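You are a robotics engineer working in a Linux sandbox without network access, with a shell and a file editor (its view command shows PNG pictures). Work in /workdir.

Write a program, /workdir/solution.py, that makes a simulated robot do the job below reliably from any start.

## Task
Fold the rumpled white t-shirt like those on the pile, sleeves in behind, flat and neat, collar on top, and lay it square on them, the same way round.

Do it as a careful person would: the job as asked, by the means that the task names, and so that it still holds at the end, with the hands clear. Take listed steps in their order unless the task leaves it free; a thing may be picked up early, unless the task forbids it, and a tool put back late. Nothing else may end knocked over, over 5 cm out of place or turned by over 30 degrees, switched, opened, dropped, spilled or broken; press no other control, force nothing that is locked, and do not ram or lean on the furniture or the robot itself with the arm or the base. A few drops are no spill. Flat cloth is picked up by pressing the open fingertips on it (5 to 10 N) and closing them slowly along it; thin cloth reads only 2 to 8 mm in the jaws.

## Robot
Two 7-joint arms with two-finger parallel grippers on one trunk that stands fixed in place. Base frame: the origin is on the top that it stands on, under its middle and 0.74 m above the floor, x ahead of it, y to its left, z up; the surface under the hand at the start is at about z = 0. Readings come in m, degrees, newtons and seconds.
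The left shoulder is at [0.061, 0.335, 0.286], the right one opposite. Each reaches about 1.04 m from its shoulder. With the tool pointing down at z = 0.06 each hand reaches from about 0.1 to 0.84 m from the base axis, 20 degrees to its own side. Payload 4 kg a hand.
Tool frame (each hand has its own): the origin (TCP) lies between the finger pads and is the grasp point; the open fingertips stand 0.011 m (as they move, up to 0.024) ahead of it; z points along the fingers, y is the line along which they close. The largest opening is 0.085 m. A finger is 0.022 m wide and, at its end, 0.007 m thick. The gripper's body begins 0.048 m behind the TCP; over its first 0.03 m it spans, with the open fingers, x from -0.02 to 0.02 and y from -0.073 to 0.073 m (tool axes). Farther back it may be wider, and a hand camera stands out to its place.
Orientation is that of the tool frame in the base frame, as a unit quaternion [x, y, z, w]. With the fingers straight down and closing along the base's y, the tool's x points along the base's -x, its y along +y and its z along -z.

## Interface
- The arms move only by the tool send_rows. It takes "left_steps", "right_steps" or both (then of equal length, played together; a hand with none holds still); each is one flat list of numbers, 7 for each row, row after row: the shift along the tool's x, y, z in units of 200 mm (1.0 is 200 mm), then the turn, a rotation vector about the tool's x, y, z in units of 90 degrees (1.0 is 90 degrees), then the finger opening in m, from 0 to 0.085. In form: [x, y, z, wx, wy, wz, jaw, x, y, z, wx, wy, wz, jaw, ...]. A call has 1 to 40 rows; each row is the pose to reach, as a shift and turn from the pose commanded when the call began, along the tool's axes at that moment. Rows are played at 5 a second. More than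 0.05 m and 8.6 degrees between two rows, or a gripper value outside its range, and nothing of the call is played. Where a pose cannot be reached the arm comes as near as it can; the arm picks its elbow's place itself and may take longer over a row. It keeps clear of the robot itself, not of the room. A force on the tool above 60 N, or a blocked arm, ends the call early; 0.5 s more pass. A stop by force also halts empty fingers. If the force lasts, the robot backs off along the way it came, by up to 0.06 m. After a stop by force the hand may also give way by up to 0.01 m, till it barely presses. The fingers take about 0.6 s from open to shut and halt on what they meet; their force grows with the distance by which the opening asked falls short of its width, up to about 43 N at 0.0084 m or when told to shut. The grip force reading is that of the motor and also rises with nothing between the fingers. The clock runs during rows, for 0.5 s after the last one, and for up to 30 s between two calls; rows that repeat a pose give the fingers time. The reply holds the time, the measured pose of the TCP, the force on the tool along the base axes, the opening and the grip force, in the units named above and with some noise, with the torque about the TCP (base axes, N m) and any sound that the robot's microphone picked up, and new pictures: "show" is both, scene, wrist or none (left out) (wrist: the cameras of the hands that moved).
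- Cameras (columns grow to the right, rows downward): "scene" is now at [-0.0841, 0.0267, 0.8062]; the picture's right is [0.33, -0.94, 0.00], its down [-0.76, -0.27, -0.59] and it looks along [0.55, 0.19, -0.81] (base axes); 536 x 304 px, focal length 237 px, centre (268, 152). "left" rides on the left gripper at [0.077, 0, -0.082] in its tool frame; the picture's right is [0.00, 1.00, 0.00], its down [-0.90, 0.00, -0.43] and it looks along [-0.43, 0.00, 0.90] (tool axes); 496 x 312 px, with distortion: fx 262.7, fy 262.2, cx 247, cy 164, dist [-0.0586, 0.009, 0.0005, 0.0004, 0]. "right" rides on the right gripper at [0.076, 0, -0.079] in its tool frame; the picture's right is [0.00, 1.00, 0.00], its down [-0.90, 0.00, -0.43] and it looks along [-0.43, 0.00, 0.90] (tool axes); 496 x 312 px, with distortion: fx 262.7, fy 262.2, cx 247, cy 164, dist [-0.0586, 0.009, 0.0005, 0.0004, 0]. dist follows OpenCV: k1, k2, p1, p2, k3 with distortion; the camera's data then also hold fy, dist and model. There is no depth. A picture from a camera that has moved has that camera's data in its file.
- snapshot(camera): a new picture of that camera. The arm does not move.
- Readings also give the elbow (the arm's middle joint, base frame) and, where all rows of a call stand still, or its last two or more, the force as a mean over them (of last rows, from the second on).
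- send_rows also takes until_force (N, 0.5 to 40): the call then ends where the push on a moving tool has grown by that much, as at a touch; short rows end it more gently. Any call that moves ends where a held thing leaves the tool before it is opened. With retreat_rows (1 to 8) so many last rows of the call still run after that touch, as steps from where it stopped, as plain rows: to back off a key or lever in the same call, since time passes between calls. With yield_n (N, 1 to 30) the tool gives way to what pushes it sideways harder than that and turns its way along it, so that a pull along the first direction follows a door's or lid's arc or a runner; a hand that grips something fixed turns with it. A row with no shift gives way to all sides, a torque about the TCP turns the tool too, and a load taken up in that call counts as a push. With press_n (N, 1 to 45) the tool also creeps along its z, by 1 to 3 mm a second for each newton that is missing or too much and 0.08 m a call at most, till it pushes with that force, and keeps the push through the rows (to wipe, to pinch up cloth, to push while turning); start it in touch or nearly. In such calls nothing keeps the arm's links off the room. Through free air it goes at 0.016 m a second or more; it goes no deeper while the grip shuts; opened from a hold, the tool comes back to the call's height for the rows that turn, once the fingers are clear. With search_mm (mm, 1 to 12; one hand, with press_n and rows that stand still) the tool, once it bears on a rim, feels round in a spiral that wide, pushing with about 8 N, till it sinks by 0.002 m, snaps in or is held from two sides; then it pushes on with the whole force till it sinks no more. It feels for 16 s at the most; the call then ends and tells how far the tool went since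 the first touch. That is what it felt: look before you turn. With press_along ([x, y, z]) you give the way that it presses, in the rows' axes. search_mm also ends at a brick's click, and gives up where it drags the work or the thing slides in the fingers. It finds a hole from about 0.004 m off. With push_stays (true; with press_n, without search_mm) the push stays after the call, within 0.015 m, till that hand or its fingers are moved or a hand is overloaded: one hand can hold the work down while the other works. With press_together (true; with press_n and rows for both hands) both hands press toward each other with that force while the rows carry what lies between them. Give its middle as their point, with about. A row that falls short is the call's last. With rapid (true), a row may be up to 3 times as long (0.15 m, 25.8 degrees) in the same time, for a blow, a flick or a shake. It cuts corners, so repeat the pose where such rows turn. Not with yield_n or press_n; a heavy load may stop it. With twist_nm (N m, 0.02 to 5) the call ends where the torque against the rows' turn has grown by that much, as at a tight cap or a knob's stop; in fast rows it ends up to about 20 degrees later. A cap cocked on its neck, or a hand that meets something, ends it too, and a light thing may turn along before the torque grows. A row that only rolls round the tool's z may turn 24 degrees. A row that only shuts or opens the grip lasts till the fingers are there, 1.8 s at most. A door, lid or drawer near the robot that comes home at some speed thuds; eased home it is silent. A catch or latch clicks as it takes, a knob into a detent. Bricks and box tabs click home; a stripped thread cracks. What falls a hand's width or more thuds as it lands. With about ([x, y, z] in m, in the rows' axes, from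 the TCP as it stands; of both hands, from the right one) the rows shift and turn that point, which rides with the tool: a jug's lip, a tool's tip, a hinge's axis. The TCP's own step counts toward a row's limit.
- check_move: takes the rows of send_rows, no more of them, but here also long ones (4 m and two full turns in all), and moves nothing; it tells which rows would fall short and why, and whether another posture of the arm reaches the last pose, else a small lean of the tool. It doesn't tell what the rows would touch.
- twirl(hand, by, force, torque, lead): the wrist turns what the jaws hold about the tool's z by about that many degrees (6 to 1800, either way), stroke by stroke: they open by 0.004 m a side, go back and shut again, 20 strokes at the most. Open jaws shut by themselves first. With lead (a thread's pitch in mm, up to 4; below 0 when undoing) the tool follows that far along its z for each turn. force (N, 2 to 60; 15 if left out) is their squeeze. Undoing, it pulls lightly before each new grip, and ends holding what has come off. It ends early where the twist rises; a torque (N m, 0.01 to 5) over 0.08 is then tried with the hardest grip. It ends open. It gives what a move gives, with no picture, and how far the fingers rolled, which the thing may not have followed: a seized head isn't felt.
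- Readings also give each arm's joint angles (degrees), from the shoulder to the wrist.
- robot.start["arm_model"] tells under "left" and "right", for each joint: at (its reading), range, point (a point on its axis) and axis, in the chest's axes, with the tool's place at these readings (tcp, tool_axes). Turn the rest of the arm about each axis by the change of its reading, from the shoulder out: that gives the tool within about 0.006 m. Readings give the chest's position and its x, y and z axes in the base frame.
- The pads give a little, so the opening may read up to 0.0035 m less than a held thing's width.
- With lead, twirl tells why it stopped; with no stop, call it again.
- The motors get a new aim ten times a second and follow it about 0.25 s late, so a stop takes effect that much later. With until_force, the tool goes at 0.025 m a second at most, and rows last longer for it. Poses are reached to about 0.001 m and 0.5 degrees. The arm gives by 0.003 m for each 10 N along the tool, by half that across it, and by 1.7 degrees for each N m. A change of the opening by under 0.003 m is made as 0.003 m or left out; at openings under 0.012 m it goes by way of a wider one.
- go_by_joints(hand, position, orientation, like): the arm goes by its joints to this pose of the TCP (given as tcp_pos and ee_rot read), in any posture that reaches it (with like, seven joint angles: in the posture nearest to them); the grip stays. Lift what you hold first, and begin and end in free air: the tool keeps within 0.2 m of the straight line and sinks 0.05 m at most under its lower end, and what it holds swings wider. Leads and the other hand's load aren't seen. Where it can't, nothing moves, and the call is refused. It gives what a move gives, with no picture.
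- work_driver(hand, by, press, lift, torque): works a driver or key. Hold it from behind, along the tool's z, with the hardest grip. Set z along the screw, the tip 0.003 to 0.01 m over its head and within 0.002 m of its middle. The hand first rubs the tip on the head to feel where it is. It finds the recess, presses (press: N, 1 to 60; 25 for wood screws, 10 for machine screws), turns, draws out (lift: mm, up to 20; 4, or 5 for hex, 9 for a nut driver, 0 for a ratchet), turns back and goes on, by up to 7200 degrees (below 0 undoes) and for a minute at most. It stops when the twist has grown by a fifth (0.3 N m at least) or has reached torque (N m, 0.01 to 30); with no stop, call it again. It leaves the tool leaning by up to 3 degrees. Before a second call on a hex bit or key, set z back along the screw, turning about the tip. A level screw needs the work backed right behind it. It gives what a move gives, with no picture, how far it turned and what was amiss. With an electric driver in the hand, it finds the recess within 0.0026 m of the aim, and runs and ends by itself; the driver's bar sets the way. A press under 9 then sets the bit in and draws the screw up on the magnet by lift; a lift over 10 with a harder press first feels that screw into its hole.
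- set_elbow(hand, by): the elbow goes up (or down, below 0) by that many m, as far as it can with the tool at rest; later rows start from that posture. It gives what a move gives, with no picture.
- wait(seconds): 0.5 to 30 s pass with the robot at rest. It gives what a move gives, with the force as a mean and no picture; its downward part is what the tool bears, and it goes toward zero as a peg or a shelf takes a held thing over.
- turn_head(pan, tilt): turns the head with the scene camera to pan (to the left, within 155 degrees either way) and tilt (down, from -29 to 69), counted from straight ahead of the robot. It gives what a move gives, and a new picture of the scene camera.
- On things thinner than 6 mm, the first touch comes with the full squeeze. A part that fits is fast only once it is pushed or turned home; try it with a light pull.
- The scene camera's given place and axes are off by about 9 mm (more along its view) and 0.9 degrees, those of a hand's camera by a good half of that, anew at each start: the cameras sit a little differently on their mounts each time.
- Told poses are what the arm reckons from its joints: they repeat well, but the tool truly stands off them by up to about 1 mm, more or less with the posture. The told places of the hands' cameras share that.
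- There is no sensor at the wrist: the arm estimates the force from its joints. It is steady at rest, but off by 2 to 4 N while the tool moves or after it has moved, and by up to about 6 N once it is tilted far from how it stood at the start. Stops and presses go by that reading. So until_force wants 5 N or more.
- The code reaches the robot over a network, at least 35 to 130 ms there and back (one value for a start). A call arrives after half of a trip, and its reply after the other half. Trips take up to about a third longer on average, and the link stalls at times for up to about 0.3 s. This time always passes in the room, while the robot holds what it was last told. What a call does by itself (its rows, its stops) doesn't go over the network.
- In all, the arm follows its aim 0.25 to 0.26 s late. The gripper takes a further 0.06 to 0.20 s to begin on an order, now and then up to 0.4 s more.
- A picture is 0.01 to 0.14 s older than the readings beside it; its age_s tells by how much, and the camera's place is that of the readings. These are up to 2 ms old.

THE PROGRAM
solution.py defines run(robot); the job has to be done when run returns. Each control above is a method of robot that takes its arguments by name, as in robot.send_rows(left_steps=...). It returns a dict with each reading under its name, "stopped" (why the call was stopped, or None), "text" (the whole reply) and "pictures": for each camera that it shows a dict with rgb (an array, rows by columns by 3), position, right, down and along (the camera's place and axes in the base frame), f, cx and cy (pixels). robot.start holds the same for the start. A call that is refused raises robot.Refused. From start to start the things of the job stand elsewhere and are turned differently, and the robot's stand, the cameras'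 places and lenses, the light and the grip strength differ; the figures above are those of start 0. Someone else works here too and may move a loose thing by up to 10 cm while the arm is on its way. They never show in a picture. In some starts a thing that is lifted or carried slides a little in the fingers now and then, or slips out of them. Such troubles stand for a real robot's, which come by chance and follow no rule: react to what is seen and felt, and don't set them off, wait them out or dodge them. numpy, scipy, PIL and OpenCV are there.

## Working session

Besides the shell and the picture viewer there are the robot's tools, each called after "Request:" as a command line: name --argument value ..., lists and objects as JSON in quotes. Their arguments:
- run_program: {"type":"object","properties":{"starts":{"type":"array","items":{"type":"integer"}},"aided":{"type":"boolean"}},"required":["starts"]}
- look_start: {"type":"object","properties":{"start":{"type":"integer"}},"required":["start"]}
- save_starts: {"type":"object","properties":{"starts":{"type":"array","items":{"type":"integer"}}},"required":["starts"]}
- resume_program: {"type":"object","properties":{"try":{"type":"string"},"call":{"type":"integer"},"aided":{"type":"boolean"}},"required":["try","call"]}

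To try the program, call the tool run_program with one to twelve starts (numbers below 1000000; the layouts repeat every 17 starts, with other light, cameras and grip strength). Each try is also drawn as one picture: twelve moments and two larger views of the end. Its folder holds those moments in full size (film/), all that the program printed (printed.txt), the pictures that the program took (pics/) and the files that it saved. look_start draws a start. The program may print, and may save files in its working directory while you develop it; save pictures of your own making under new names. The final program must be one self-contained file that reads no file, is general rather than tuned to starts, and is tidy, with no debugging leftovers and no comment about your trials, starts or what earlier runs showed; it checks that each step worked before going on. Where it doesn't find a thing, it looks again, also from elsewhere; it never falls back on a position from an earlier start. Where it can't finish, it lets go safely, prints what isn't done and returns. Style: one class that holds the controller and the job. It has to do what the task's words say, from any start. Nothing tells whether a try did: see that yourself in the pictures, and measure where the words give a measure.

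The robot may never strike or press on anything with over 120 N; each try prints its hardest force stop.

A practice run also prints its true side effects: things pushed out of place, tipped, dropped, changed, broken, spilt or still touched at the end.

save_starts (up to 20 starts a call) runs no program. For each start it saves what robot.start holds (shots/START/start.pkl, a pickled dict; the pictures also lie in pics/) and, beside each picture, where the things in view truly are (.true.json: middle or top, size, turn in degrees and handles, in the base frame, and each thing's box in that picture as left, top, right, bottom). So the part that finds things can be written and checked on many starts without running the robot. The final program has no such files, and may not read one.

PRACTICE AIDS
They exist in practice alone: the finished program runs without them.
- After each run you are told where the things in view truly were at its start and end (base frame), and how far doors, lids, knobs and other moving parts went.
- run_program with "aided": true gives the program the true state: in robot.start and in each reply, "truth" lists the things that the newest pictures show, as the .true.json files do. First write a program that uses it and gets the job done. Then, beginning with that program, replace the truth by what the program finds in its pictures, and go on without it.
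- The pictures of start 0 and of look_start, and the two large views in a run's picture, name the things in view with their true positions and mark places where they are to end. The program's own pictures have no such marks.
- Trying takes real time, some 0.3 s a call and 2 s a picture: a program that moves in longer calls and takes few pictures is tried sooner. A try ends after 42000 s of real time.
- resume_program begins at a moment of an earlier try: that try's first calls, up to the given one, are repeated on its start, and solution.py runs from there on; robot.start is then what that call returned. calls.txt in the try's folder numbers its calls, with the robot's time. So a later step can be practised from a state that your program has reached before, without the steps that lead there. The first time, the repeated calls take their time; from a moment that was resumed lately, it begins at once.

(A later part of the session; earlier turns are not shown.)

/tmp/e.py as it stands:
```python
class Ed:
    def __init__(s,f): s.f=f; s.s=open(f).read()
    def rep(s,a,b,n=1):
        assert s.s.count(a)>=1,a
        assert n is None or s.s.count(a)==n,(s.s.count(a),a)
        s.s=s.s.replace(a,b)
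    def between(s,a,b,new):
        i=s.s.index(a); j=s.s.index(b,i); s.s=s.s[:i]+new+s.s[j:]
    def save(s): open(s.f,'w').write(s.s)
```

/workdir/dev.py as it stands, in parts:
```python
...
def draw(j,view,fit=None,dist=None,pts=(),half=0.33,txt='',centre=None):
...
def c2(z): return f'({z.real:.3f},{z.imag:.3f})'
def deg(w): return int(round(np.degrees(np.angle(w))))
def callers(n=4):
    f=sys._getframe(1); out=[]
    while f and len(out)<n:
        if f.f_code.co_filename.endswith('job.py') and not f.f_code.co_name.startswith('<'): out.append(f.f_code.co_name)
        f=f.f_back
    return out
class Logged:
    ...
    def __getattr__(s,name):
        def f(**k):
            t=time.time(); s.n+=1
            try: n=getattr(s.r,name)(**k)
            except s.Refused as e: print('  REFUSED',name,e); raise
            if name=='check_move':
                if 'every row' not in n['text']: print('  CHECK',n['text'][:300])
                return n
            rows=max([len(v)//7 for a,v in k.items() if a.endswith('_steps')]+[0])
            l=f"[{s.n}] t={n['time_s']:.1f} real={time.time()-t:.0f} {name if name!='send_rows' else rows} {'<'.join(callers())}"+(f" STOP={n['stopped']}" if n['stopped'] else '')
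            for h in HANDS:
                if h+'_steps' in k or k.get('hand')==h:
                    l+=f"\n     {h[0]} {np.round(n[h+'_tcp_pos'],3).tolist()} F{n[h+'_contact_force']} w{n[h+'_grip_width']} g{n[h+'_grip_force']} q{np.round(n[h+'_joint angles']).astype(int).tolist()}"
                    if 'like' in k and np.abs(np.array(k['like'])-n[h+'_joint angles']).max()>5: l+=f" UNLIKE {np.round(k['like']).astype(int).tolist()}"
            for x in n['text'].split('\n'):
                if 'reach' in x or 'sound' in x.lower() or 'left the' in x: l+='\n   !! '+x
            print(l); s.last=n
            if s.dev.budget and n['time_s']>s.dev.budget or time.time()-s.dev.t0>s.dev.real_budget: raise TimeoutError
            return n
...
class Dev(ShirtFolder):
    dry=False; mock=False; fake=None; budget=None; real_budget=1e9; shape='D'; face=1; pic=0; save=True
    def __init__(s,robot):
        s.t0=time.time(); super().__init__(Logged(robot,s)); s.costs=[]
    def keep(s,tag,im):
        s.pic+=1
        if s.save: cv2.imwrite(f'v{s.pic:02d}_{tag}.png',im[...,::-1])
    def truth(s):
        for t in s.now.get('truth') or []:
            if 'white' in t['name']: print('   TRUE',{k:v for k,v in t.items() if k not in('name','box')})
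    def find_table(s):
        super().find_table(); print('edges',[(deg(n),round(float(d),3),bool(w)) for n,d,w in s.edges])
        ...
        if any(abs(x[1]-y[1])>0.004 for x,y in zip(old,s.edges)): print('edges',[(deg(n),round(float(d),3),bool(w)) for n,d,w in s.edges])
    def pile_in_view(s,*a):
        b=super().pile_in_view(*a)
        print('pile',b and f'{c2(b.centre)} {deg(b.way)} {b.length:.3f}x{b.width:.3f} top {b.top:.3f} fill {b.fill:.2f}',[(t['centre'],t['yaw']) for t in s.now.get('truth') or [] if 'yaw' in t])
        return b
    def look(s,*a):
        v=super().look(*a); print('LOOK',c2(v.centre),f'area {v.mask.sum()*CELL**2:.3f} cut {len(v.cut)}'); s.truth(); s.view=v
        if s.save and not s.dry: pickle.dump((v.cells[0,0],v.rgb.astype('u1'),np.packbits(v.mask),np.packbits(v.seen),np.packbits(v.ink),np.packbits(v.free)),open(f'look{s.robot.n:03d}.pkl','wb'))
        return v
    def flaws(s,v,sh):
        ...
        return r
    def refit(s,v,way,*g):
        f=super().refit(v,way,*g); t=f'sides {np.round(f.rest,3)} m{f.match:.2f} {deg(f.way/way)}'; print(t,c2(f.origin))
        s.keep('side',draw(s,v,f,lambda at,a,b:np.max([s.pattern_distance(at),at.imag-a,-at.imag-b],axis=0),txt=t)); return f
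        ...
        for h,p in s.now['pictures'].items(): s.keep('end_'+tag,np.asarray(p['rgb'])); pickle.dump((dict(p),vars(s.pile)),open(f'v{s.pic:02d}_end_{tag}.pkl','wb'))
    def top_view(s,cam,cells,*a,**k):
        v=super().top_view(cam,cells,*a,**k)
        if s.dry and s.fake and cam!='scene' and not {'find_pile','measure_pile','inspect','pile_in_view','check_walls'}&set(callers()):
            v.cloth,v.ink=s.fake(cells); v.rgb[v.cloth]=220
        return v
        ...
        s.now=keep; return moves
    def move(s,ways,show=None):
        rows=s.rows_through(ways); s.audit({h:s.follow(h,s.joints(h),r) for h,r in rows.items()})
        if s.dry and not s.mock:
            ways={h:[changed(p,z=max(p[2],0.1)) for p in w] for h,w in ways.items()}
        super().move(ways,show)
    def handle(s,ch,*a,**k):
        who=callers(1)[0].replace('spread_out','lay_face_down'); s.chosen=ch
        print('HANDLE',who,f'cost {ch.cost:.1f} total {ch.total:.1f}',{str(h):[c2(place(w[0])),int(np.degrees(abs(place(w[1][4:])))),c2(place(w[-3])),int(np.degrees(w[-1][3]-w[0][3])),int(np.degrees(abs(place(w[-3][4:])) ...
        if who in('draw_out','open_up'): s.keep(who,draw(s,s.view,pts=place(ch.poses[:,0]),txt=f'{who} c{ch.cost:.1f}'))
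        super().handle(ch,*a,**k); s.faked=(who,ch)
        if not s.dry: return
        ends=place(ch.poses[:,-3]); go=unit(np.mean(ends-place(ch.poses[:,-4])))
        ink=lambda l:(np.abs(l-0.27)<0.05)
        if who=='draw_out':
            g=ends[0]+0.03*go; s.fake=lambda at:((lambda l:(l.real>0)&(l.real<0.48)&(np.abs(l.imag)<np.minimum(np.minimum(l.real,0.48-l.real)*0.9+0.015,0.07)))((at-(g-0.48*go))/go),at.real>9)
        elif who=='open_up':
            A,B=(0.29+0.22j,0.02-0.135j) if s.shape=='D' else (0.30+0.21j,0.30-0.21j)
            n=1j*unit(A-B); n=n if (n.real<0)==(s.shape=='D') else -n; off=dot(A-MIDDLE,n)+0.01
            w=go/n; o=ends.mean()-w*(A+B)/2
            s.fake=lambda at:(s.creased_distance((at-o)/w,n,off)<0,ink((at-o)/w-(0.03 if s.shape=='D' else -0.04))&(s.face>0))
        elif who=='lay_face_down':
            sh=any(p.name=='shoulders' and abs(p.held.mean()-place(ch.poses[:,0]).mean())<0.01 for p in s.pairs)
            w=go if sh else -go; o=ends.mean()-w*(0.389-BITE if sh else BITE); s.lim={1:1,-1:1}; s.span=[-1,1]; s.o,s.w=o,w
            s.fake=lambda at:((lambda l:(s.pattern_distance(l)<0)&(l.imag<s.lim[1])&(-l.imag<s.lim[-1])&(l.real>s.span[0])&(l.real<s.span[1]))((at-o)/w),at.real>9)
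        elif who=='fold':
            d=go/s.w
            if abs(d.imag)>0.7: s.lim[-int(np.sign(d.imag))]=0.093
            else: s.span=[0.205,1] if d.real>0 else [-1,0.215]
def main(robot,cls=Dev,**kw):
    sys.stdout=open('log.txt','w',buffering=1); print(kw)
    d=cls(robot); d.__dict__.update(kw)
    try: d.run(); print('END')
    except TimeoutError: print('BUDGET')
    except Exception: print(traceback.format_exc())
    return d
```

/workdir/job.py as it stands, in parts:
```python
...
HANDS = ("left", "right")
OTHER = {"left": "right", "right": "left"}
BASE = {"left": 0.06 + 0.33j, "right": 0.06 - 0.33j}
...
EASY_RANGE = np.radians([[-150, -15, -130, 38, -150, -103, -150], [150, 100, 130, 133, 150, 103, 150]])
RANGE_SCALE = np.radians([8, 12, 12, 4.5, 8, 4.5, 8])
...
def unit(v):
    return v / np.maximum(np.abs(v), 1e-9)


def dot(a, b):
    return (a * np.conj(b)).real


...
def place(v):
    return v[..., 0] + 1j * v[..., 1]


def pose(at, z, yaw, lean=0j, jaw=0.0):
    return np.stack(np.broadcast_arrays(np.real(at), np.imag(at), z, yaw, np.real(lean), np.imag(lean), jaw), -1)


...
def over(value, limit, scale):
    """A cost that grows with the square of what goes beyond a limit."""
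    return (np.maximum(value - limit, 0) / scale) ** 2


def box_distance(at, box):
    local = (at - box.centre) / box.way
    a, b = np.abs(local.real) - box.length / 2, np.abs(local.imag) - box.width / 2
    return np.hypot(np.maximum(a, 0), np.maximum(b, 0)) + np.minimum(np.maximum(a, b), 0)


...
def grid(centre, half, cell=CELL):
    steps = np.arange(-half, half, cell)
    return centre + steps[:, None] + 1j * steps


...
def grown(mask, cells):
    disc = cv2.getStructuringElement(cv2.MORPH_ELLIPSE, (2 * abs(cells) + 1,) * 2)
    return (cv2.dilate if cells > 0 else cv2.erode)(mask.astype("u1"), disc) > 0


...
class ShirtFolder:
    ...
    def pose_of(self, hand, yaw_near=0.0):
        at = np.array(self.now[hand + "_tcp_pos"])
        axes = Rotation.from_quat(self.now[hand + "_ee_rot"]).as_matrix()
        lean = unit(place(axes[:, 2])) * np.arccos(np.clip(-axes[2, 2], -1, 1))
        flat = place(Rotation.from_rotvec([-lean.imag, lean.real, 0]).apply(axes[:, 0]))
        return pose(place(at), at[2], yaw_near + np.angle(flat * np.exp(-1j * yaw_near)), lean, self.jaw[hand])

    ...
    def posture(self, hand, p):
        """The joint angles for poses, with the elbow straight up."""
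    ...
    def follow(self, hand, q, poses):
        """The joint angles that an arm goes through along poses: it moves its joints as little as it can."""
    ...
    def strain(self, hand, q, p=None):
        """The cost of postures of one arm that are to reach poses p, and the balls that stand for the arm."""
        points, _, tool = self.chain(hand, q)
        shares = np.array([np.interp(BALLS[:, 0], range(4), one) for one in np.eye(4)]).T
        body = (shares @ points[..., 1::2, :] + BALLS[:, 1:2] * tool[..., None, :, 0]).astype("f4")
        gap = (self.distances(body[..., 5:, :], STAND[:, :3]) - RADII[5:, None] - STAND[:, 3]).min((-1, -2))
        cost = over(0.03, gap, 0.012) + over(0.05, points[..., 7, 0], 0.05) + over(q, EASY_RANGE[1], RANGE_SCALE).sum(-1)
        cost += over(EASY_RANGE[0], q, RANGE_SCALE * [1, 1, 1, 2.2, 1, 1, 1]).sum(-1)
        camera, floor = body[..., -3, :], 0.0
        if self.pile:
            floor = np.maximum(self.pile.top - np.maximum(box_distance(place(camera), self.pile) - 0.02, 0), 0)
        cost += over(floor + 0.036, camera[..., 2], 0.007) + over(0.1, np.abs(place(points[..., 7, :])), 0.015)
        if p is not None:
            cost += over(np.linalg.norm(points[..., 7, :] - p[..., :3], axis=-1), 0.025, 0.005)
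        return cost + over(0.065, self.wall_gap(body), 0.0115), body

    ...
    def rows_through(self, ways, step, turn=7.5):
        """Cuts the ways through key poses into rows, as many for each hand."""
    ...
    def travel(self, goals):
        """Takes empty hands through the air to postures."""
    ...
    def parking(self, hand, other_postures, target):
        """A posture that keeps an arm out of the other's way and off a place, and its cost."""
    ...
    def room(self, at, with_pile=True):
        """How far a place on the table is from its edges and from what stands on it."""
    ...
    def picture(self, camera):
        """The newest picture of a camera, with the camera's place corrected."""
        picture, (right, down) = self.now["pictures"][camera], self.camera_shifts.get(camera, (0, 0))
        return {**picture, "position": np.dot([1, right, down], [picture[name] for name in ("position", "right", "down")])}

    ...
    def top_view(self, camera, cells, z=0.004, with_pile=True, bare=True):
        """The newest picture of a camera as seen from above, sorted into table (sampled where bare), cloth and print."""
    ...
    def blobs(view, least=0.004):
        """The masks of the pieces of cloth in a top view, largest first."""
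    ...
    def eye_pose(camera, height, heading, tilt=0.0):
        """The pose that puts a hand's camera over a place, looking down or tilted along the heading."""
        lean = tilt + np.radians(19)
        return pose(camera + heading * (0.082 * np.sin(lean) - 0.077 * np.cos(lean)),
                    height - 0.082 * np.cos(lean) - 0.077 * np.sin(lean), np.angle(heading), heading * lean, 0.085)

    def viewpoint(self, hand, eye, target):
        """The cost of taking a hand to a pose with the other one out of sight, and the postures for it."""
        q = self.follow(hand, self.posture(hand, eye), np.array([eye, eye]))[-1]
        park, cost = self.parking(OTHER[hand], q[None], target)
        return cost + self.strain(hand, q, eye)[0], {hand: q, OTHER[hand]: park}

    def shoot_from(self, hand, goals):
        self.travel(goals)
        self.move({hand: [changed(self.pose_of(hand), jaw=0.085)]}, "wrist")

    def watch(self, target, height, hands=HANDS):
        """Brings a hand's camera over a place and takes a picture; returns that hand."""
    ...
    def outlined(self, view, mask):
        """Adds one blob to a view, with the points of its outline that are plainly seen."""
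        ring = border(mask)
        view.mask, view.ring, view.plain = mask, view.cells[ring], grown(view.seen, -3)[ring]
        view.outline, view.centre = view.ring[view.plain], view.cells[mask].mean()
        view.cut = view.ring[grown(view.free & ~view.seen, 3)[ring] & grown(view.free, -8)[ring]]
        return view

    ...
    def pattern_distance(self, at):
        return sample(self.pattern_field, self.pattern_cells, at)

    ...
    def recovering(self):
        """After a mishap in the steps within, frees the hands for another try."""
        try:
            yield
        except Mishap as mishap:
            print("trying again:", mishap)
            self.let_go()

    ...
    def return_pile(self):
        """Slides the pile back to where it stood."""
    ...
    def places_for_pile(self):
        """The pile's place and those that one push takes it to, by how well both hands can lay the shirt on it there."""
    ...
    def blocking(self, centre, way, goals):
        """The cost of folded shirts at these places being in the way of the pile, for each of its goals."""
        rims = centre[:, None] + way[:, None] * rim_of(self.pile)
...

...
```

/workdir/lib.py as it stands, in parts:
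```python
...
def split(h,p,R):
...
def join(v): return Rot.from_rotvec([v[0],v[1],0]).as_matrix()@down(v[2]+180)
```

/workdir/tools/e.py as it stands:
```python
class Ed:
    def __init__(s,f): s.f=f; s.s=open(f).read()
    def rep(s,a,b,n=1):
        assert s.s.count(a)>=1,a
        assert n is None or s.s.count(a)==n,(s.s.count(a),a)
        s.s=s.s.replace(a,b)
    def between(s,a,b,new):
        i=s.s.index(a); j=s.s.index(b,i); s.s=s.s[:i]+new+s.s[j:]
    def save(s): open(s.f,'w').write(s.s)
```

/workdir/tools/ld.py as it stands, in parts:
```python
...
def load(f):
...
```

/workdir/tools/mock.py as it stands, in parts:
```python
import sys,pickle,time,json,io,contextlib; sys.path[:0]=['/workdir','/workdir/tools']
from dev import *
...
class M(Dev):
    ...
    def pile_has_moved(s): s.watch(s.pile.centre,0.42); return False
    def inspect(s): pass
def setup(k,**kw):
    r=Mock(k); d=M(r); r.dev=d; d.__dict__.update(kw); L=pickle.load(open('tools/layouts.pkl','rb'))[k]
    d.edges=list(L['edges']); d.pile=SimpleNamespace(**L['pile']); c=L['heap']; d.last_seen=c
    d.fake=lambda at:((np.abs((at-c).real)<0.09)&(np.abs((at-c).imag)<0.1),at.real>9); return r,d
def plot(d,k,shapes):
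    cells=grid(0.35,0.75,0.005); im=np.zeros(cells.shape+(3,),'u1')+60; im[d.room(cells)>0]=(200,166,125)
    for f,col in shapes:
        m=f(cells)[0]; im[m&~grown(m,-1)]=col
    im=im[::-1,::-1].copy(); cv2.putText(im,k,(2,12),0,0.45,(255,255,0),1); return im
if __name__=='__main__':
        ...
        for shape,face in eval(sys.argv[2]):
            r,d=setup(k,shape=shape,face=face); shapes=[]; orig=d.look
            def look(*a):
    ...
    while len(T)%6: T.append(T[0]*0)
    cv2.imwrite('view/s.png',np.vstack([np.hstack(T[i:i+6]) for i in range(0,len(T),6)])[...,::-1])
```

```bash
cd /workdir && cat > tools/mklay.py <<'E'
import pickle,json,numpy as np,glob,re
L={}
for k in range(17):
    th=sum([json.load(open(f))['things'] for f in glob.glob(f'shots/{k}/pics/000_*.true.json')],[])
    ps=[t for t in th if 'yaw' in t] or [dict(centre=[0.649,-0.372,0.03],yaw=128)]
    p=max(ps,key=lambda t:t['centre'][2]); h=[t for t in th if 'white' in t['name']][0]
    for d in sorted(glob.glob('runs/01[0-7]_*')):
        if int(d.split('start')[1])%17==k:
            try: E=re.findall(r'^edges (.*)',open(d+'/log.txt').read(),re.M)
            except OSError: continue
            if E: e=[(np.exp(1j*np.radians(a)),x,w) for a,x,w in eval(E[-1])]
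    L[k]=dict(edges=e,pile=dict(centre=complex(*p['centre'][:2]),way=np.exp(1j*np.radians(p['yaw']+90)),length=0.229,width=0.191,top=0.042),heap=complex(*h['centre'][:2]))
pickle.dump(L,open('tools/layouts.pkl','wb'))
E
python3 tools/mklay.py
cat > /tmp/ed2.py <<'E'
import sys; sys.path.insert(0,'/workdir/tools')
from e import Ed
e=Ed('/workdir/dev.py')
e.rep("except s.Refused as e: print('  REFUSED',name,e); raise","except s.Refused as e: print('  REFUSED',name,e,np.round(k.get('position',[]),2),np.round(k.get('like',[]))); raise")
e.between("    def pile_in_view","    def look(",'''    def box_in_view(s,*a):
        b=super().box_in_view(*a); who=callers(2)
        print('box' if s.loaded else 'pilebox',who,b and f'{c2(b.centre)} {deg(b.way)} {b.length:.3f}x{b.width:.3f} z {a[2]:.3f} fill {b.fill:.2f}',[(t['centre'],t['yaw']) for t in s.now.get('truth') or [] if 'yaw' in t])
        if b and s.loaded and s.save and not s.dry:
            s.truth(); s.dump(); s.shoot('on'); s.keep('load',draw(s,s.view,SimpleNamespace(origin=0,way=1,rest=[]),lambda at:box_distance(at,s.pile),half=0.2))
        return b
    def measure_pile(s,c):
        r=super().measure_pile(c); b=s.pile
        if r: print(f'pile {c2(b.centre)} {deg(b.way)} {b.length:.3f}x{b.width:.3f} top {b.top:.3f}')
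        return r
    def calibrate(s,h,t):
        super().calibrate(h,t); print('CALIB',h,np.round(s.camera_shifts.get(h,[9]),4))
    def dump(s):
        v=s.view; pickle.dump((v.cells[0,0],v.rgb.astype('u1'),np.packbits(v.mask),np.packbits(v.seen),np.packbits(v.ink),np.packbits(v.free)),open(f'look{s.robot.n:03d}.pkl','wb'))
    def slide_pile(s,goal,way):
        print('SLIDE',c2(s.pile.centre),'->',c2(goal),'loaded',s.loaded); super().slide_pile(goal,way)
    def approach(s,ch,o):
        if o>0.08: print('PUSH',ch.hands,f'cost {ch.cost:.1f}',[(c2(place(p)),int(np.degrees(dot(place(p[4:]),1j*ch.inward[0])))) for p in ch.poses[0][[1,3]]])
        super().approach(ch,o)
    def overhang(s):
        r=super().overhang(); print('OVERHANG',np.round(r,3).tolist()); return r
    def packet(s,*a):
        b=super().packet(*a); s.last_packet=b; return b
    def plan_carrying(s,p,centre,way,level):
        s.carry_args=(centre,np.broadcast_to(way,len(centre)),level); return super().plan_carrying(p,centre,way,level)
    def square_up(s,p):
        try: super().square_up(p)
        except Misshapen as f:
            if s.strict: raise
            print('NOT SQUARE',f)
    def run(s):
        super().run()
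        if s.loaded and not s.dry: s.inspect()
''')
e.rep("        if s.save and not s.dry: pickle.dump((v.cells[0,0],v.rgb.astype('u1'),np.packbits(v.mask),np.packbits(v.seen),np.packbits(v.ink),np.packbits(v.free)),open(f'look{s.robot.n:03d}.pkl','wb'))\n        return v","        if s.save and not s.dry: s.dump()\n        return v")
e.rep("dry=False; mock=False;","dry=False; strict=False; mock=False;")
e.between("    def refit(","    def top_view",'''    def refit(s,v,sh,side):
        f=super().refit(v,sh,side); t=f'sides {f.reach[1]:.3f} {f.reach[-1]:.3f} m{f.match:.2f} {deg(f.way/sh.way)} {c2((f.origin-sh.origin)/sh.way)}'; print(t,c2(f.origin))
        s.keep('side',draw(s,v,f,lambda at,a:np.max([s.pattern_distance(at),at.imag-f.reach[1],-at.imag-f.reach[-1]],axis=0),txt=t)); return f
    def box_round(s,v,m,*a):
        b=super().box_round(v,m,*a); who=callers(1)[0]
        if who in('packet',):
            t=f'{b.length:.3f}x{b.width:.3f} fill {b.fill:.2f}'; print('packet',t,c2(b.centre),deg(b.way))
            s.keep(who,draw(s,v,SimpleNamespace(origin=0,way=1,rest=[]),lambda at:box_distance(at,b),txt=t,centre=b.centre))
        return b
    def inspect(s):
        s.pile_has_moved(); c=s.pile.centre; h=min(HANDS,key=lambda h:abs(place(s.pose_of(h))-c)); out=unit(c-BASE[h])
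        for i,(off,z) in enumerate(((0,0.3),(0.2j,0.3),(-0.2j,0.3))):
            with s.recovering():
                if s.room(c+off*out,False)>-0.15: s.watch(c+off*out,z,[h]); s.shoot(f'side{i}')
        with s.recovering():
            e=pose(c-out*0.3,0.17,np.angle(out),out*np.radians(72),0.085); q=s.follow(h,s.posture(h,e),np.array([e,e]))[-1]
            if s.strain(h,q,e)[0]<6: s.travel({h:q,OTHER[h]:s.parking(OTHER[h],q[None],c)[0]}); s.move({h:[s.pose_of(h)]},'wrist'); s.shoot('low')
            s.watch(c,0.42,[h])
    def shoot(s,tag):
        for h in s.now['pictures']: p=s.picture(h); s.keep('end_'+tag,np.asarray(p['rgb'])); pickle.dump((p,vars(s.pile)),open(f'v{s.pic:02d}_end_{tag}.pkl','wb'))
''')
e.rep("{'find_pile','measure_pile','inspect','pile_in_view','check_walls'}&set(callers())","{'find_pile','measure_pile','box_in_view','check_walls','calibrate'}&set(callers())")
e.rep('''    def move(s,ways,show=None):
        rows=s.rows_through(ways);''','''    def move(s,ways,show=None,step=0.044):
        rows=s.rows_through(ways,0.044);''')
e.rep("        super().move(ways,show)","        super().move(ways,show,step)")
e.rep("        if s.dry and not s.mock:","        if s.dry and not s.mock and 'slide_pile' not in callers():")
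e.between("        elif who=='fold':","def main",'''        elif who in('fold_sides','fold_in_half'):
            d=go/s.w
            if abs(d.imag)>0.7: s.lim[-int(np.sign(d.imag))]=0.093
            else: s.span=[0.205,1] if d.real>0 else [-1,0.215]
        elif who=='carry':
            c,w,level=s.carry_args; b=SimpleNamespace(centre=c[ch.index],way=w[ch.index],length=0.22,width=0.185)
            s.fake=lambda at:(box_distance(at,b)<0,at.real>9)
''')
e.save()
e=Ed('/workdir/tools/mock.py')
e.between("    def find_table","def setup",'''    fault=0
    def survey(s): pass
    def box_in_view(s,hand,centre,z,way=None):
        cells=grid(centre,0.35); m=box_distance(cells,s.pile)<0
        if s.fault and 'overhang' in callers(): m|=box_distance(cells-0.02j*s.pile.way,s.pile)<0; s.fault-=1
        v=SimpleNamespace(cells=cells,seen=m|True,free=m|True,z=z,with_pile=False,rgb=np.zeros(m.shape+(3,))); s.view=s.outlined(v,m); s.piles.append(SimpleNamespace(**vars(s.pile)))
        return s.box_round(v,m,way)
''')
e.rep("d.last_seen=c","d.last_seen=c; d.piles=[]; d.strict=True")
e.rep("    im=im[::-1,::-1].copy()","    for b in d.piles:\n        m=box_distance(cells,b)<0; im[m&~grown(m,-1)]=(255,255,255)\n    im=im[::-1,::-1].copy()")
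e.rep("r,d=setup(k,shape=shape,face=face);","r,d=setup(k,shape=shape,face=face,**(eval(sys.argv[3]) if len(sys.argv)>3 else {}));")
e.rep("HANDLE (\\w\\w\\w\\w)\\w* cost ([\\d.]+)',b.getvalue()))","(?:HANDLE \\w*?|)(\\w{4}) (?:\\S+ |)cost ([\\d.]+)','\\n'.join(l for l in b.getvalue().split('\\n') if l[:4] in('HAND','PUSH'))))")
e.rep("cv2.imwrite('view/s.png'","cv2.imwrite(f'view/m{ks[0]}.png'")
e.save()
E
python3 /tmp/ed2.py && (OMP_NUM_THREADS=1 python3 tools/mock.py 9 "[('D',1)]" "dict(fault=1)" & OMP_NUM_THREADS=1 python3 tools/mock.py 12 "[('D',1)]" "dict(fault=4)"; wait); grep -v "^\[\|^     " view/mock9D1.txt | cut -c1-200 | tail -32
```

```text
costs [('_out', '0.3'), ('n_up', '3.8'), ('down', '4.2'), ('down', '1.3'), ('ides', '0.1'), ('ides', '0.2'), ('half', '1.6'), ('PUSH', '0.0'), ('arry', '1.9'), ('arry', '1.4'), ('PUSH', '1.6')]
== 9 D 1 cpu 48 sim 377 active 85 carries 9 max 10.9
      audit ['go', 'pinch', 'handle']: left 0.0@0 right 10.9@1 clash 0.0@0 of 10
costs [('_out', '0.3'), ('n_up', '0.1'), ('down', '0.9'), ('down', '1.4'), ('ides', '0.0'), ('ides', '1.6'), ('half', '8.4'), ('PUSH', '0.1'), ('arry', '9.9'), ('arry', '0.9'), ('arry', '0.9'), ('arry', '0.9'), ('PUSH', '1.6'), ('_out', '0.3'), ('_out', '0.2'), ('n_up', '0.1'), ('down', '0.9'), ('down', '1.4'), ('ides', '0.0'), ('ides', '1.6'), ('half', '8.4'), ('PUSH', '0.1'), ('arry', '9.9'), ('PUSH', '1.6')]
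== 12 D 1 cpu 107 sim 748 active 186 carries 20 max 404.4
      audit ['go', 'pinch', 'handle']: left 37.2@7 right 0.0@7 clash 0.2@9 of 10
      audit ['handle', 'fold_in_half', 'run']: left 404.4@17 right 5.2@6 clash 1.5@15 of 20
      audit ['travel', 'shoot_from', 'watch']: left 391.7@0 right 0.4@24 clash 4.8@2 of 25
      audit ['travel', 'shoot_from', 'watch']: left 391.7@0 right 0.4@0 clash 0.4@15 of 25
      audit ['go', 'pinch', 'handle']: left 0.0@0 right 9.5@9 clash 0.0@0 of 12
   starting over: the shirt does not lie square on the pile
      audit ['go', 'pinch', 'handle']: left 37.2@7 right 0.0@7 clash 0.2@9 of 10
      audit ['handle', 'fold_in_half', 'run']: left 404.4@17 right 5.2@6 clash 1.5@15 of 20
      audit ['travel', 'shoot_from', 'watch']: left 391.7@0 right 0.4@24 clash 4.8@2 of 25
      audit ['travel', 'shoot_from', 'watch']: left 391.7@0 right 0.4@0 clash 0.4@15 of 25
      audit ['go', 'pinch', 'handle']: left 0.0@0 right 9.5@9 clash 0.0@0 of 12
HANDLE lay_face_down cost 4.2 total 12.3 {'right': ['(0.275,-0.084)', 0, '(0.151,0.034)', -127, 0], 'left': ['(0.276,0.166)', 9, '(0.355,-0.123)', -127, 0]}
   audit ['handle', 'spread_out', 'run']: left 0.0@0 right 4.1@14 clash 0.0@0 of 50
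LOOK (0.342,0.071) area 0.139 cut 0
flat m1.00 e1.0 ple0.0 cor0.0 end0.0 pla0.0 (0.470,0.238) -128
crease m1.00 e0.9 [4.86 0.25]
pairs hem-down
laid by hem drag 0.065 cost 1.3 best folding place cost 2.03
HANDLE lay_face_down cost 1.3 total 2.7 {'right': ['(0.559,0.132)', 0, '(0.415,-0.116)', -97, 0], 'left': ['(0.344,0.296)', 10, '(0.611,0.080)', -97, 0]}
LOOK (0.387,0.108) area 0.140 cut 0
flat m1.00 e0.7 ple0.0 cor0.0 end0.0 pla0.0 (0.536,-0.041) 135
HANDLE fold_sides cost 0.1 total 0.1 {'right': ['(0.420,-0.105)', 0, '(0.476,-0.049)', 0, 0], 'left': ['(0.179,0.028)', 0, '(0.317,0.185)', 0, 0]}
LOOK (0.416,0.135) area 0.109 cut 5
sides 0.091 1.000 m0.99 0 (-0.001,0.000) (0.536,-0.041)
HANDLE fold_sides cost 0.2 total 0.2 {'right': ['(0.601,0.075)', 0, '(0.547,0.020)', 0, 0], 'left': ['(0.469,0.317)', 0, '(0.312,0.178)', 0, 0]}
LOOK (0.389,0.106) area 0.078 cut 0
sides 0.091 0.094 m0.99 0 (0.000,0.001) (0.535,-0.042)
HANDLE fold_in_half cost 1.6 total 1.6 {'left': ['(0.562,0.030)', 0, '(0.331,0.260)', 0, 10], 'right': ['(0.465,-0.067)', 21, '(0.235,0.164)', 0, 10]}
   audit ['go', 'pinch', 'handle']: left 0.0@0 right 10.9@1 clash 0.0@0 of 10
   audit ['handle', 'fold_in_half', 'run']: left 0.2@15 right 5.9@2 clash 0.0@0 of 18
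LOOK (0.317,0.179) area 0.039 cut 0
packet 0.217x0.189 fill 0.98 (0.315,0.181) 135
SLIDE (0.589,0.556) -> (0.492,0.348) loaded False
PUSH ['left'] cost 0.0 [('(0.656,0.677)', 0), ('(0.541,0.447)', 0)]
   not there!
LOOK (0.317,0.179) area 0.039 cut 0
packet 0.217x0.189 fill 0.98 (0.315,0.180) 135
HANDLE carry cost 1.9 total 2.3 {'right': ['(0.327,0.078)', 13, '(0.373,0.358)', 5, 13], 'left': ['(0.418,0.169)', 13, '(0.457,0.461)', 5, 13]}
OVERHANG [[0.002, 0.002], [0.002, 0.022]]
HANDLE carry cost 1.4 total 1.4 {'left': ['(0.484,0.466)', 0, '(0.457,0.461)', 0, 13], 'right': ['(0.403,0.366)', 29, '(0.373,0.358)', 0, 13]}
OVERHANG [[0.002, 0.002], [0.002, 0.002]]
SLIDE (0.492,0.348) -> (0.589,0.556) loaded True
PUSH ['left'] cost 1.6 [('(0.424,0.227)', 24), ('(0.539,0.457)', 24)]
```

```bash
cd /workdir && grep -A28 "HANDLE fold_in_half" view/mock12D1.txt | head -34 | cut -c1-220; grep -A16 "HANDLE fold_in_half" view/mock9D1.txt | cut -c1-200; grep "SLIDE\|HANDLE carry\|^flat\|^packet" view/mock12D1.txt | head -8
```

```text
HANDLE fold_in_half cost 8.4 total 8.4 {'right': ['(0.395,-0.357)', 10, '(0.125,-0.087)', 0, 0], 'left': ['(0.491,-0.260)', 21, '(0.222,0.010)', 0, 32]}
   audit ['travel', 'approach', 'handle']: left 5.1@24 right 0.0@0 clash 0.0@0 of 25
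[88] t=219.6 real=0 go_by_joints travel<approach<handle<fold_in_half
     r [0.395, -0.357, 0.125] F[0.0, 0.0, 0.0] w0.085 g30 q[-13, 17, 0, 128, -17, 31, 72]
[89] t=222.4 real=0 go_by_joints travel<approach<handle<fold_in_half
     l [0.314, 0.074, 0.3] F[0.0, 0.0, 0.0] w0.085 g30 q[45, 8, 0, 99, 0, 73, 0]
[90] t=227.3 real=0 go_by_joints travel<approach<handle<fold_in_half
     l [0.49, -0.258, 0.125] F[0.0, 0.0, 0.0] w0.085 g30 q[44, 75, 23, 16, -54, 94, -84]
   audit ['approach', 'handle', 'fold_in_half']: left 5.8@0 right 0.0@0 clash 0.0@0 of 1
[91] t=228.1 real=0 1 move<approach<handle<fold_in_half
     l [0.491, -0.26, 0.125] F[0.0, 0.0, 0.0] w0.03 g30 q[43, 76, 23, 14, -54, 95, -84]
     r [0.395, -0.357, 0.125] F[0.0, 0.0, 0.0] w0.03 g30 q[-13, 17, 0, 128, -17, 31, 72]
   audit ['go', 'pinch', 'handle']: left 37.2@7 right 0.0@7 clash 0.2@9 of 10
[93] t=230.7 real=0 10 move<go<pinch<handle
     l [0.491, -0.26, 0.027] F[0.0, 0.0, 0.0] w0.0 g30 q[41, 95, 28, -21, -50, 100, -100]
     r [0.395, -0.357, 0.027] F[0.0, 0.0, 0.0] w0.0 g30 q[-19, 34, -9, 133, -25, 9, 81]
   audit ['handle', 'fold_in_half', 'run']: left 404.4@17 right 5.2@6 clash 1.5@15 of 20
[94] t=235.3 real=0 20 move<handle<fold_in_half<run
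     l [0.201, 0.031, 0.125] F[0.0, 0.0, 0.0] w0.03 g30 q[32, 119, 4, -129, -112, 142, -194]
     r [0.104, -0.066, 0.125] F[0.0, 0.0, 0.0] w0.03 g30 q[62, 14, -22, 133, 10, 34, -46]
   audit ['travel', 'shoot_from', 'watch']: left 391.7@0 right 0.4@24 clash 4.8@2 of 25
   audit ['travel', 'shoot_from', 'watch']: left 391.7@0 right 0.4@0 clash 0.4@15 of 25
[95] t=239.9 real=0 go_by_joints travel<shoot_from<watch<pile_has_moved
     r [0.408, -0.422, 0.3] F[0.0, 0.0, 0.0] w0.03 g30 q[-15, 8, 0, 99, 0, 73, 0]
[96] t=250.2 real=0 go_by_joints travel<shoot_from<watch<pile_has_moved
     l [0.188, -0.154, 0.3] F[0.0, 0.0, 0.0] w0.03 g30 q[75, 27, 0, 73, 0, 81, 0]
[97] t=252.0 real=0 go_by_joints travel<shoot_from<watch<pile_has_moved
     r [0.601, -0.344, 0.317] F[0.0, 0.0, 0.0] w0.03 g30 q[-2, 19, 0, 85, 0, 57, 0]
[98] t=257.1 real=0 go_by_joints travel<shoot_from<watch<pile_has_moved
--
HANDLE fold_in_half cost 8.4 total 8.4 {'right': ['(0.395,-0.357)', 10, '(0.125,-0.087)', 0, 0], 'left': ['(0.491,-0.260)', 21, '(0.222,0.010)', 0, 32]}
   audit ['travel', 'approach', 'handle']: left 5.1@24 right 0.0@0 clash 0.0@0 of 25
[258] t=630.1 real=0 go_by_joints travel<approach<handle<fold_in_half
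     r [0.395, -0.357, 0.125] F[0.0, 0.0, 0.0] w0.085 g30 q[-13, 17, 0, 128, -17, 31, 72]
HANDLE fold_in_half cost 1.6 total 1.6 {'left': ['(0.562,0.030)', 0, '(0.331,0.260)', 0, 10], 'right': ['(0.465,-0.067)', 21, '(0.235,0.164)', 0, 10]}
[88] t=251.7 real=0 go_by_joints travel<approach<handle<fold_in_half
     l [0.408, 0.235, 0.3] F[0.0, 0.0, 0.0] w0.085 g30 q[15, 8, 0, 99, 0, 73, 0]
[89] t=258.5 real=0 go_by_joints travel<approach<handle<fold_in_half
     r [0.465, -0.067, 0.125] F[0.0, 0.0, 0.0] w0.085 g30 q[26, 25, -1, 127, 72, -10, 124]
[90] t=263.0 real=0 go_by_joints travel<approach<handle<fold_in_half
     l [0.562, 0.03, 0.125] F[0.0, 0.0, 0.0] w0.085 g30 q[31, 46, 0, 70, 0, 63, -76]
[91] t=263.8 real=0 1 move<approach<handle<fold_in_half
     l [0.562, 0.03, 0.125] F[0.0, 0.0, 0.0] w0.03 g30 q[31, 46, 0, 70, 0, 63, -76]
     r [0.465, -0.067, 0.125] F[0.0, 0.0, 0.0] w0.03 g30 q[26, 25, -1, 127, 72, -10, 124]
   audit ['go', 'pinch', 'handle']: left 0.0@0 right 10.9@1 clash 0.0@0 of 10
[93] t=266.4 real=0 10 move<go<pinch<handle
     l [0.562, 0.03, 0.025] F[0.0, 0.0, 0.0] w0.0 g30 q[31, 54, 0, 75, 0, 51, -76]
     r [0.466, -0.067, 0.027] F[0.0, 0.0, 0.0] w0.0 g30 q[19, 41, -14, 120, 89, 3, 108]
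   audit ['handle', 'fold_in_half', 'run']: left 0.2@15 right 5.9@2 clash 0.0@0 of 18
[94] t=270.6 real=0 18 move<handle<fold_in_half<run
     l [0.31, 0.282, 0.125] F[0.0, 0.0, 0.0] w0.03 g30 q[-4, 16, -7, 130, -8, 41, -41]
flat m0.32 e11.4 shainf (0.638,-0.209) -146
flat m0.75 e5.0 shainf (0.274,-0.401) 82
flat m1.00 e0.7 ple0.0 cor0.0 end0.0 pla0.1 (0.476,-0.019) -135
flat m1.00 e0.7 ple0.0 cor0.0 end0.0 pla0.5 (0.169,-0.034) -45
packet 0.217x0.189 fill 1.02 (0.245,-0.111) 135
SLIDE (0.647,-0.345) -> (0.590,-0.304) loaded False
packet 0.217x0.189 fill 1.02 (0.245,-0.111) 135
HANDLE carry cost 9.9 total 10.3 {'right': ['(0.256,-0.213)', 0, '(0.702,-0.263)', 99, 0], 'left': ['(0.347,-0.122)', 29, '(0.595,-0.185)', 99, 29]}
```

```bash
cd /workdir && python3 - <<'E'
import sys; sys.path.insert(0,'tools')
from e import Ed
e=Ed('job.py')
e.rep('''        cost += over(EASY_RANGE[0], q, RANGE_SCALE * [1, 1, 1, 2.2, 1, 1, 1]).sum(-1)
''','''        cost += over(EASY_RANGE[0], q, RANGE_SCALE * [1, 1, 1, 2.2, 1, 1, 1]).sum(-1) + over(0.4, q[..., 3], 0.07)
''')
e.save()
E
cat > solution.py <<'E'
import sys,os
sys.path.insert(0,'/workdir')
def run(robot):
    import dev
    from dev import np,BASE,unit,c2,HANDS
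    class T(dev.Dev):
        def run(s):
            s.survey(); v=s.look(); heap=v.centre
            for h in HANDS:
                out=unit(heap-BASE[h])
                for head in (out,1j*out,-1j*out):
                    with s.recovering():
                        eye=s.eye_pose(BASE[h]+out*np.clip(abs(heap-BASE[h]),0.42,0.58),0.5,head); c,g=s.viewpoint(h,eye,heap)
                        if c<8:
                            s.shoot_from(h,g); t=s.top_view(h,dev.grid(heap,0.3),0.02); m=s.blobs(t,0.008)
                            if m: print('HEAP',h,c2(t.cells[m[0]].mean()),m[0].sum())
            cs,cost=s.places_for_pile(); cost=cost+s.blocking(np.array([heap]),np.array([s.pile.way]),cs)[0]+20*(np.abs(cs-s.pile.centre)<0.1)
            print('goal',c2(cs[cost.argmin()]),cost.min())
            with s.recovering(): s.slide_pile(cs[cost.argmin()],s.pile.way)
            s.loaded=True; s.save=False; s.return_pile()
    dev.main(robot,T,real_budget=2400)
E
(cp job.py /tmp/job_mock.py; export OMP_NUM_THREADS=1; nohup python3 tools/mock.py 0,1,2,3,4,5,6,7,8,9,10,11,12,13,14,15,16 "[('D',1),('Y',-1)]" > view/mockall.txt 2>&1 &)
```

```text
(no output)
```

Request:
run_program --starts '[68,69,70,72,73,75,76,77,80,82,83,224]' --aided true

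```text
start 68: the program ran to its end; ended at 220 s after 81 calls; force stops 0; side effects: none; picture: runs/018_start68/film.png
truly, at the start (base frame, m): white printed t-shirt middle [0.438, 0.297, 0.024], its own corners (two of the hem, then the upper outer ends) [[0.456, 0.322, 0.001], [0.431, 0.317, 0.001], [0.415, 0.248, 0.001], [0.399, 0.37, 0.007]], the middle of its top edge [0.477, 0.251, 0.01], 23% lying open; folded t-shirt middle [0.504, 0.668, 0.031], turned -133.0 degrees; folded t-shirt middle [0.514, 0.664, 0.01], turned -136.0 degrees
truly, at the end (base frame, m): white printed t-shirt middle [0.438, 0.297, 0.024], its own corners (two of the hem, then the upper outer ends) [[0.456, 0.322, 0.001], [0.431, 0.317, 0.001], [0.415, 0.248, 0.001], [0.399, 0.37, 0.007]], the middle of its top edge [0.477, 0.251, 0.01], 23% lying open; folded t-shirt middle [0.508, 0.665, 0.031], turned -114.0 degrees; folded t-shirt middle [0.511, 0.667, 0.01], turned -120.0 degrees

start 69: the program ran to its end; ended at 254 s after 92 calls; force stops 0; side effects: none; picture: runs/018_start69/film.png
truly, at the start (base frame, m): white printed t-shirt middle [0.186, 0.13, 0.024], its own corners (two of the hem, then the upper outer ends) [[0.21, 0.149, 0.001], [0.185, 0.151, 0.001], [0.151, 0.089, 0.001], [0.167, 0.21, 0.007]], the middle of its top edge [0.211, 0.075, 0.01], 23% lying open; folded t-shirt middle [0.323, 0.424, 0.031], turned -129.0 degrees; folded t-shirt middle [0.337, 0.421, 0.01], turned -132.0 degrees
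truly, at the end (base frame, m): white printed t-shirt middle [0.186, 0.13, 0.024], its own corners (two of the hem, then the upper outer ends) [[0.21, 0.149, 0.001], [0.185, 0.151, 0.001], [0.151, 0.089, 0.001], [0.167, 0.21, 0.007]], the middle of its top edge [0.211, 0.075, 0.01], 23% lying open; folded t-shirt middle [0.318, 0.419, 0.031], turned -121.0 degrees; folded t-shirt middle [0.327, 0.422, 0.01], turned -124.0 degrees

start 70: the program ran to its end; ended at 200 s after 72 calls; force stops 0; side effects: none; picture: runs/018_start70/film.png
truly, at the start (base frame, m): white printed t-shirt middle [0.378, 0.324, 0.024], its own corners (two of the hem, then the upper outer ends) [[0.394, 0.35, 0.001], [0.37, 0.343, 0.001], [0.361, 0.272, 0.001], [0.331, 0.391, 0.007]], the middle of its top edge [0.422, 0.282, 0.01], 23% lying open; folded t-shirt middle [0.475, 0.603, 0.031], turned -132.0 degrees; folded t-shirt middle [0.486, 0.599, 0.01], turned -135.0 degrees
truly, at the end (base frame, m): white printed t-shirt middle [0.378, 0.324, 0.024], its own corners (two of the hem, then the upper outer ends) [[0.394, 0.35, 0.001], [0.37, 0.343, 0.001], [0.361, 0.272, 0.001], [0.331, 0.391, 0.007]], the middle of its top edge [0.422, 0.282, 0.01], 23% lying open; folded t-shirt middle [0.464, 0.595, 0.031], turned -122.0 degrees; folded t-shirt middle [0.475, 0.598, 0.01], turned -125.0 degrees

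start 72: the program ran to its end; ended at 290 s after 112 calls; force stops 0; side effects: kid pile was pushed out of place; picture: runs/018_start72/film.png
truly, at the start (base frame, m): white printed t-shirt middle [0.169, -0.139, 0.024], its own corners (two of the hem, then the upper outer ends) [[0.191, -0.161, 0.001], [0.19, -0.136, 0.001], [0.124, -0.11, 0.001], [0.246, -0.11, 0.007]], the middle of its top edge [0.118, -0.171, 0.01], 23% lying open; folded t-shirt middle [0.466, -0.284, 0.031], turned 139.0 degrees; folded t-shirt middle [0.462, -0.297, 0.01], turned 137.0 degrees
truly, at the end (base frame, m): white printed t-shirt middle [0.169, -0.139, 0.024], its own corners (two of the hem, then the upper outer ends) [[0.191, -0.161, 0.001], [0.19, -0.136, 0.001], [0.124, -0.11, 0.001], [0.246, -0.11, 0.007]], the middle of its top edge [0.118, -0.171, 0.01], 23% lying open; folded t-shirt middle [0.409, -0.371, 0.031], turned 135.0 degrees; folded t-shirt middle [0.408, -0.375, 0.01], turned 133.0 degrees

start 73: the program ran to its end; ended at 205 s after 70 calls; force stops 0; side effects: none; picture: runs/018_start73/film.png
truly, at the start (base frame, m): white printed t-shirt middle [0.338, -0.287, 0.024], its own corners (two of the hem, then the upper outer ends) [[0.366, -0.3, 0.001], [0.356, -0.277, 0.001], [0.285, -0.274, 0.001], [0.402, -0.235, 0.007]], the middle of its top edge [0.3, -0.334, 0.01], 23% lying open; folded t-shirt middle [0.649, -0.372, 0.031], turned 128.0 degrees; folded t-shirt middle [0.64, -0.377, 0.01], turned 126.0 degrees
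truly, at the end (base frame, m): white printed t-shirt middle [0.338, -0.287, 0.024], its own corners (two of the hem, then the upper outer ends) [[0.366, -0.3, 0.001], [0.356, -0.277, 0.001], [0.285, -0.274, 0.001], [0.402, -0.235, 0.007]], the middle of its top edge [0.3, -0.334, 0.01], 23% lying open; folded t-shirt middle [0.653, -0.365, 0.031], turned 131.0 degrees; folded t-shirt middle [0.649, -0.367, 0.01], turned 129.0 degrees

start 75: the program ran to its end; ended at 216 s after 76 calls; force stops 0; side effects: kid pile was pushed out of place; picture: runs/018_start75/film.png
truly, at the start (base frame, m): white printed t-shirt middle [0.337, 0.493, 0.024], its own corners (two of the hem, then the upper outer ends) [[0.355, 0.517, 0.001], [0.33, 0.513, 0.001], [0.313, 0.444, 0.001], [0.299, 0.566, 0.007]], the middle of its top edge [0.375, 0.446, 0.01], 23% lying open; folded t-shirt middle [0.466, 0.739, 0.031], turned -134.0 degrees; folded t-shirt middle [0.476, 0.734, 0.01], turned -137.0 degrees
truly, at the end (base frame, m): white printed t-shirt middle [0.301, 0.499, 0.021], its own corners (two of the hem, then the upper outer ends) [[0.329, 0.528, 0.002], [0.312, 0.509, 0.001], [0.306, 0.441, 0.001], [0.238, 0.559, 0.01]], the middle of its top edge [0.368, 0.454, 0.019], 23% lying open; folded t-shirt middle [0.44, 0.7, 0.031], turned -88.0 degrees; folded t-shirt middle [0.438, 0.705, 0.01], turned -93.0 degrees

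start 76: the program ran to its end; ended at 229 s after 77 calls; force stops 0; side effects: none; picture: runs/018_start76/film.png
truly, at the start (base frame, m): white printed t-shirt middle [0.269, -0.186, 0.024], its own corners (two of the hem, then the upper outer ends) [[0.297, -0.199, 0.001], [0.287, -0.176, 0.001], [0.216, -0.174, 0.001], [0.332, -0.133, 0.007]], the middle of its top edge [0.232, -0.234, 0.01], 23% lying open; folded t-shirt middle [0.579, -0.279, 0.031], turned 131.0 degrees; folded t-shirt middle [0.571, -0.285, 0.01], turned 128.0 degrees
truly, at the end (base frame, m): white printed t-shirt middle [0.269, -0.186, 0.024], its own corners (two of the hem, then the upper outer ends) [[0.297, -0.199, 0.001], [0.287, -0.176, 0.001], [0.216, -0.174, 0.001], [0.332, -0.133, 0.007]], the middle of its top edge [0.232, -0.234, 0.01], 23% lying open; folded t-shirt middle [0.582, -0.281, 0.031], turned 125.0 degrees; folded t-shirt middle [0.579, -0.281, 0.01], turned 123.0 degrees

start 77: the program ran to its end; ended at 200 s after 71 calls; force stops 0; side effects: none; picture: runs/018_start77/film.png
truly, at the start (base frame, m): white printed t-shirt middle [0.447, 0.306, 0.024], its own corners (two of the hem, then the upper outer ends) [[0.46, 0.334, 0.001], [0.436, 0.324, 0.001], [0.433, 0.253, 0.001], [0.394, 0.37, 0.007]], the middle of its top edge [0.493, 0.268, 0.01], 24% lying open; folded t-shirt middle [0.589, 0.556, 0.031], turned -129.0 degrees; folded t-shirt middle [0.604, 0.553, 0.01], turned -131.0 degrees
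truly, at the end (base frame, m): white printed t-shirt middle [0.477, 0.359, 0.018], its own corners (two of the hem, then the upper outer ends) [[0.467, 0.352, 0.002], [0.437, 0.328, 0.001], [0.434, 0.256, 0.001], [0.421, 0.439, 0.001]], the middle of its top edge [0.524, 0.302, 0.006], 30% lying open; folded t-shirt middle [0.591, 0.555, 0.031], turned -130.0 degrees; folded t-shirt middle [0.605, 0.552, 0.01], turned -133.0 degrees

start 80: the program ran to its end; ended at 204 s after 70 calls; force stops 0; side effects: none; picture: runs/018_start80/film.png
truly, at the start (base frame, m): white printed t-shirt middle [0.334, -0.287, 0.024], its own corners (two of the hem, then the upper outer ends) [[0.357, -0.306, 0.001], [0.354, -0.281, 0.001], [0.286, -0.26, 0.001], [0.409, -0.252, 0.007]], the middle of its top edge [0.284, -0.322, 0.01], 23% lying open; folded t-shirt middle [0.647, -0.345, 0.031], turned 144.0 degrees; folded t-shirt middle [0.647, -0.361, 0.01], turned 141.0 degrees
truly, at the end (base frame, m): white printed t-shirt middle [0.334, -0.287, 0.024], its own corners (two of the hem, then the upper outer ends) [[0.357, -0.306, 0.001], [0.354, -0.281, 0.001], [0.286, -0.26, 0.001], [0.409, -0.252, 0.007]], the middle of its top edge [0.284, -0.322, 0.01], 23% lying open; folded t-shirt middle [0.647, -0.337, 0.031], turned 146.0 degrees; folded t-shirt middle [0.652, -0.349, 0.01], turned 144.0 degrees

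start 82: the program ran to its end; ended at 285 s after 112 calls; force stops 0; side effects: none; picture: runs/018_start82/film.png
truly, at the start (base frame, m): white printed t-shirt middle [0.326, 0.342, 0.024], its own corners (two of the hem, then the upper outer ends) [[0.347, 0.364, 0.001], [0.322, 0.362, 0.001], [0.298, 0.295, 0.001], [0.296, 0.418, 0.007]], the middle of its top edge [0.359, 0.291, 0.01], 24% lying open; folded t-shirt middle [0.561, 0.576, 0.031], turned -139.0 degrees; folded t-shirt middle [0.568, 0.569, 0.01], turned -141.0 degrees
truly, at the end (base frame, m): white printed t-shirt middle [0.326, 0.342, 0.024], its own corners (two of the hem, then the upper outer ends) [[0.347, 0.364, 0.001], [0.322, 0.362, 0.001], [0.298, 0.295, 0.001], [0.296, 0.418, 0.007]], the middle of its top edge [0.359, 0.291, 0.01], 24% lying open; folded t-shirt middle [0.543, 0.565, 0.031], turned -124.0 degrees; folded t-shirt middle [0.554, 0.565, 0.01], turned -128.0 degrees

start 83: the program ran to its end; ended at 226 s after 84 calls; force stops 0; side effects: none; picture: runs/018_start83/film.png
truly, at the start (base frame, m): white printed t-shirt middle [0.411, 0.346, 0.024], its own corners (two of the hem, then the upper outer ends) [[0.415, 0.377, 0.001], [0.396, 0.36, 0.001], [0.415, 0.292, 0.001], [0.342, 0.391, 0.007]], the middle of its top edge [0.468, 0.325, 0.01], 23% lying open; folded t-shirt middle [0.447, 0.679, 0.031], turned -128.0 degrees; folded t-shirt middle [0.462, 0.677, 0.01], turned -130.0 degrees
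truly, at the end (base frame, m): white printed t-shirt middle [0.411, 0.346, 0.024], its own corners (two of the hem, then the upper outer ends) [[0.415, 0.377, 0.001], [0.396, 0.36, 0.001], [0.415, 0.292, 0.001], [0.341, 0.391, 0.007]], the middle of its top edge [0.468, 0.325, 0.01], 23% lying open; folded t-shirt middle [0.45, 0.677, 0.031], turned -104.0 degrees; folded t-shirt middle [0.447, 0.675, 0.01], turned -106.0 degrees

start 224: the program ran to its end; ended at 250 s after 85 calls; force stops 0; side effects: none; picture: runs/018_start224/film.png
truly, at the start (base frame, m): white printed t-shirt middle [0.239, -0.055, 0.024], its own corners (two of the hem, then the upper outer ends) [[0.227, -0.027, 0.001], [0.218, -0.051, 0.001], [0.269, -0.101, 0.001], [0.156, -0.052, 0.007]], the middle of its top edge [0.299, -0.046, 0.01], 23% lying open; folded t-shirt middle [0.247, 0.23, 0.031], turned -89.0 degrees; folded t-shirt middle [0.257, 0.233, 0.01], turned -92.0 degrees
truly, at the end (base frame, m): white printed t-shirt middle [0.239, -0.055, 0.024], its own corners (two of the hem, then the upper outer ends) [[0.227, -0.027, 0.001], [0.218, -0.051, 0.001], [0.269, -0.101, 0.001], [0.156, -0.052, 0.007]], the middle of its top edge [0.299, -0.046, 0.01], 23% lying open; folded t-shirt middle [0.245, 0.244, 0.031], turned -101.0 degrees; folded t-shirt middle [0.246, 0.242, 0.01], turned -101.0 degrees
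```

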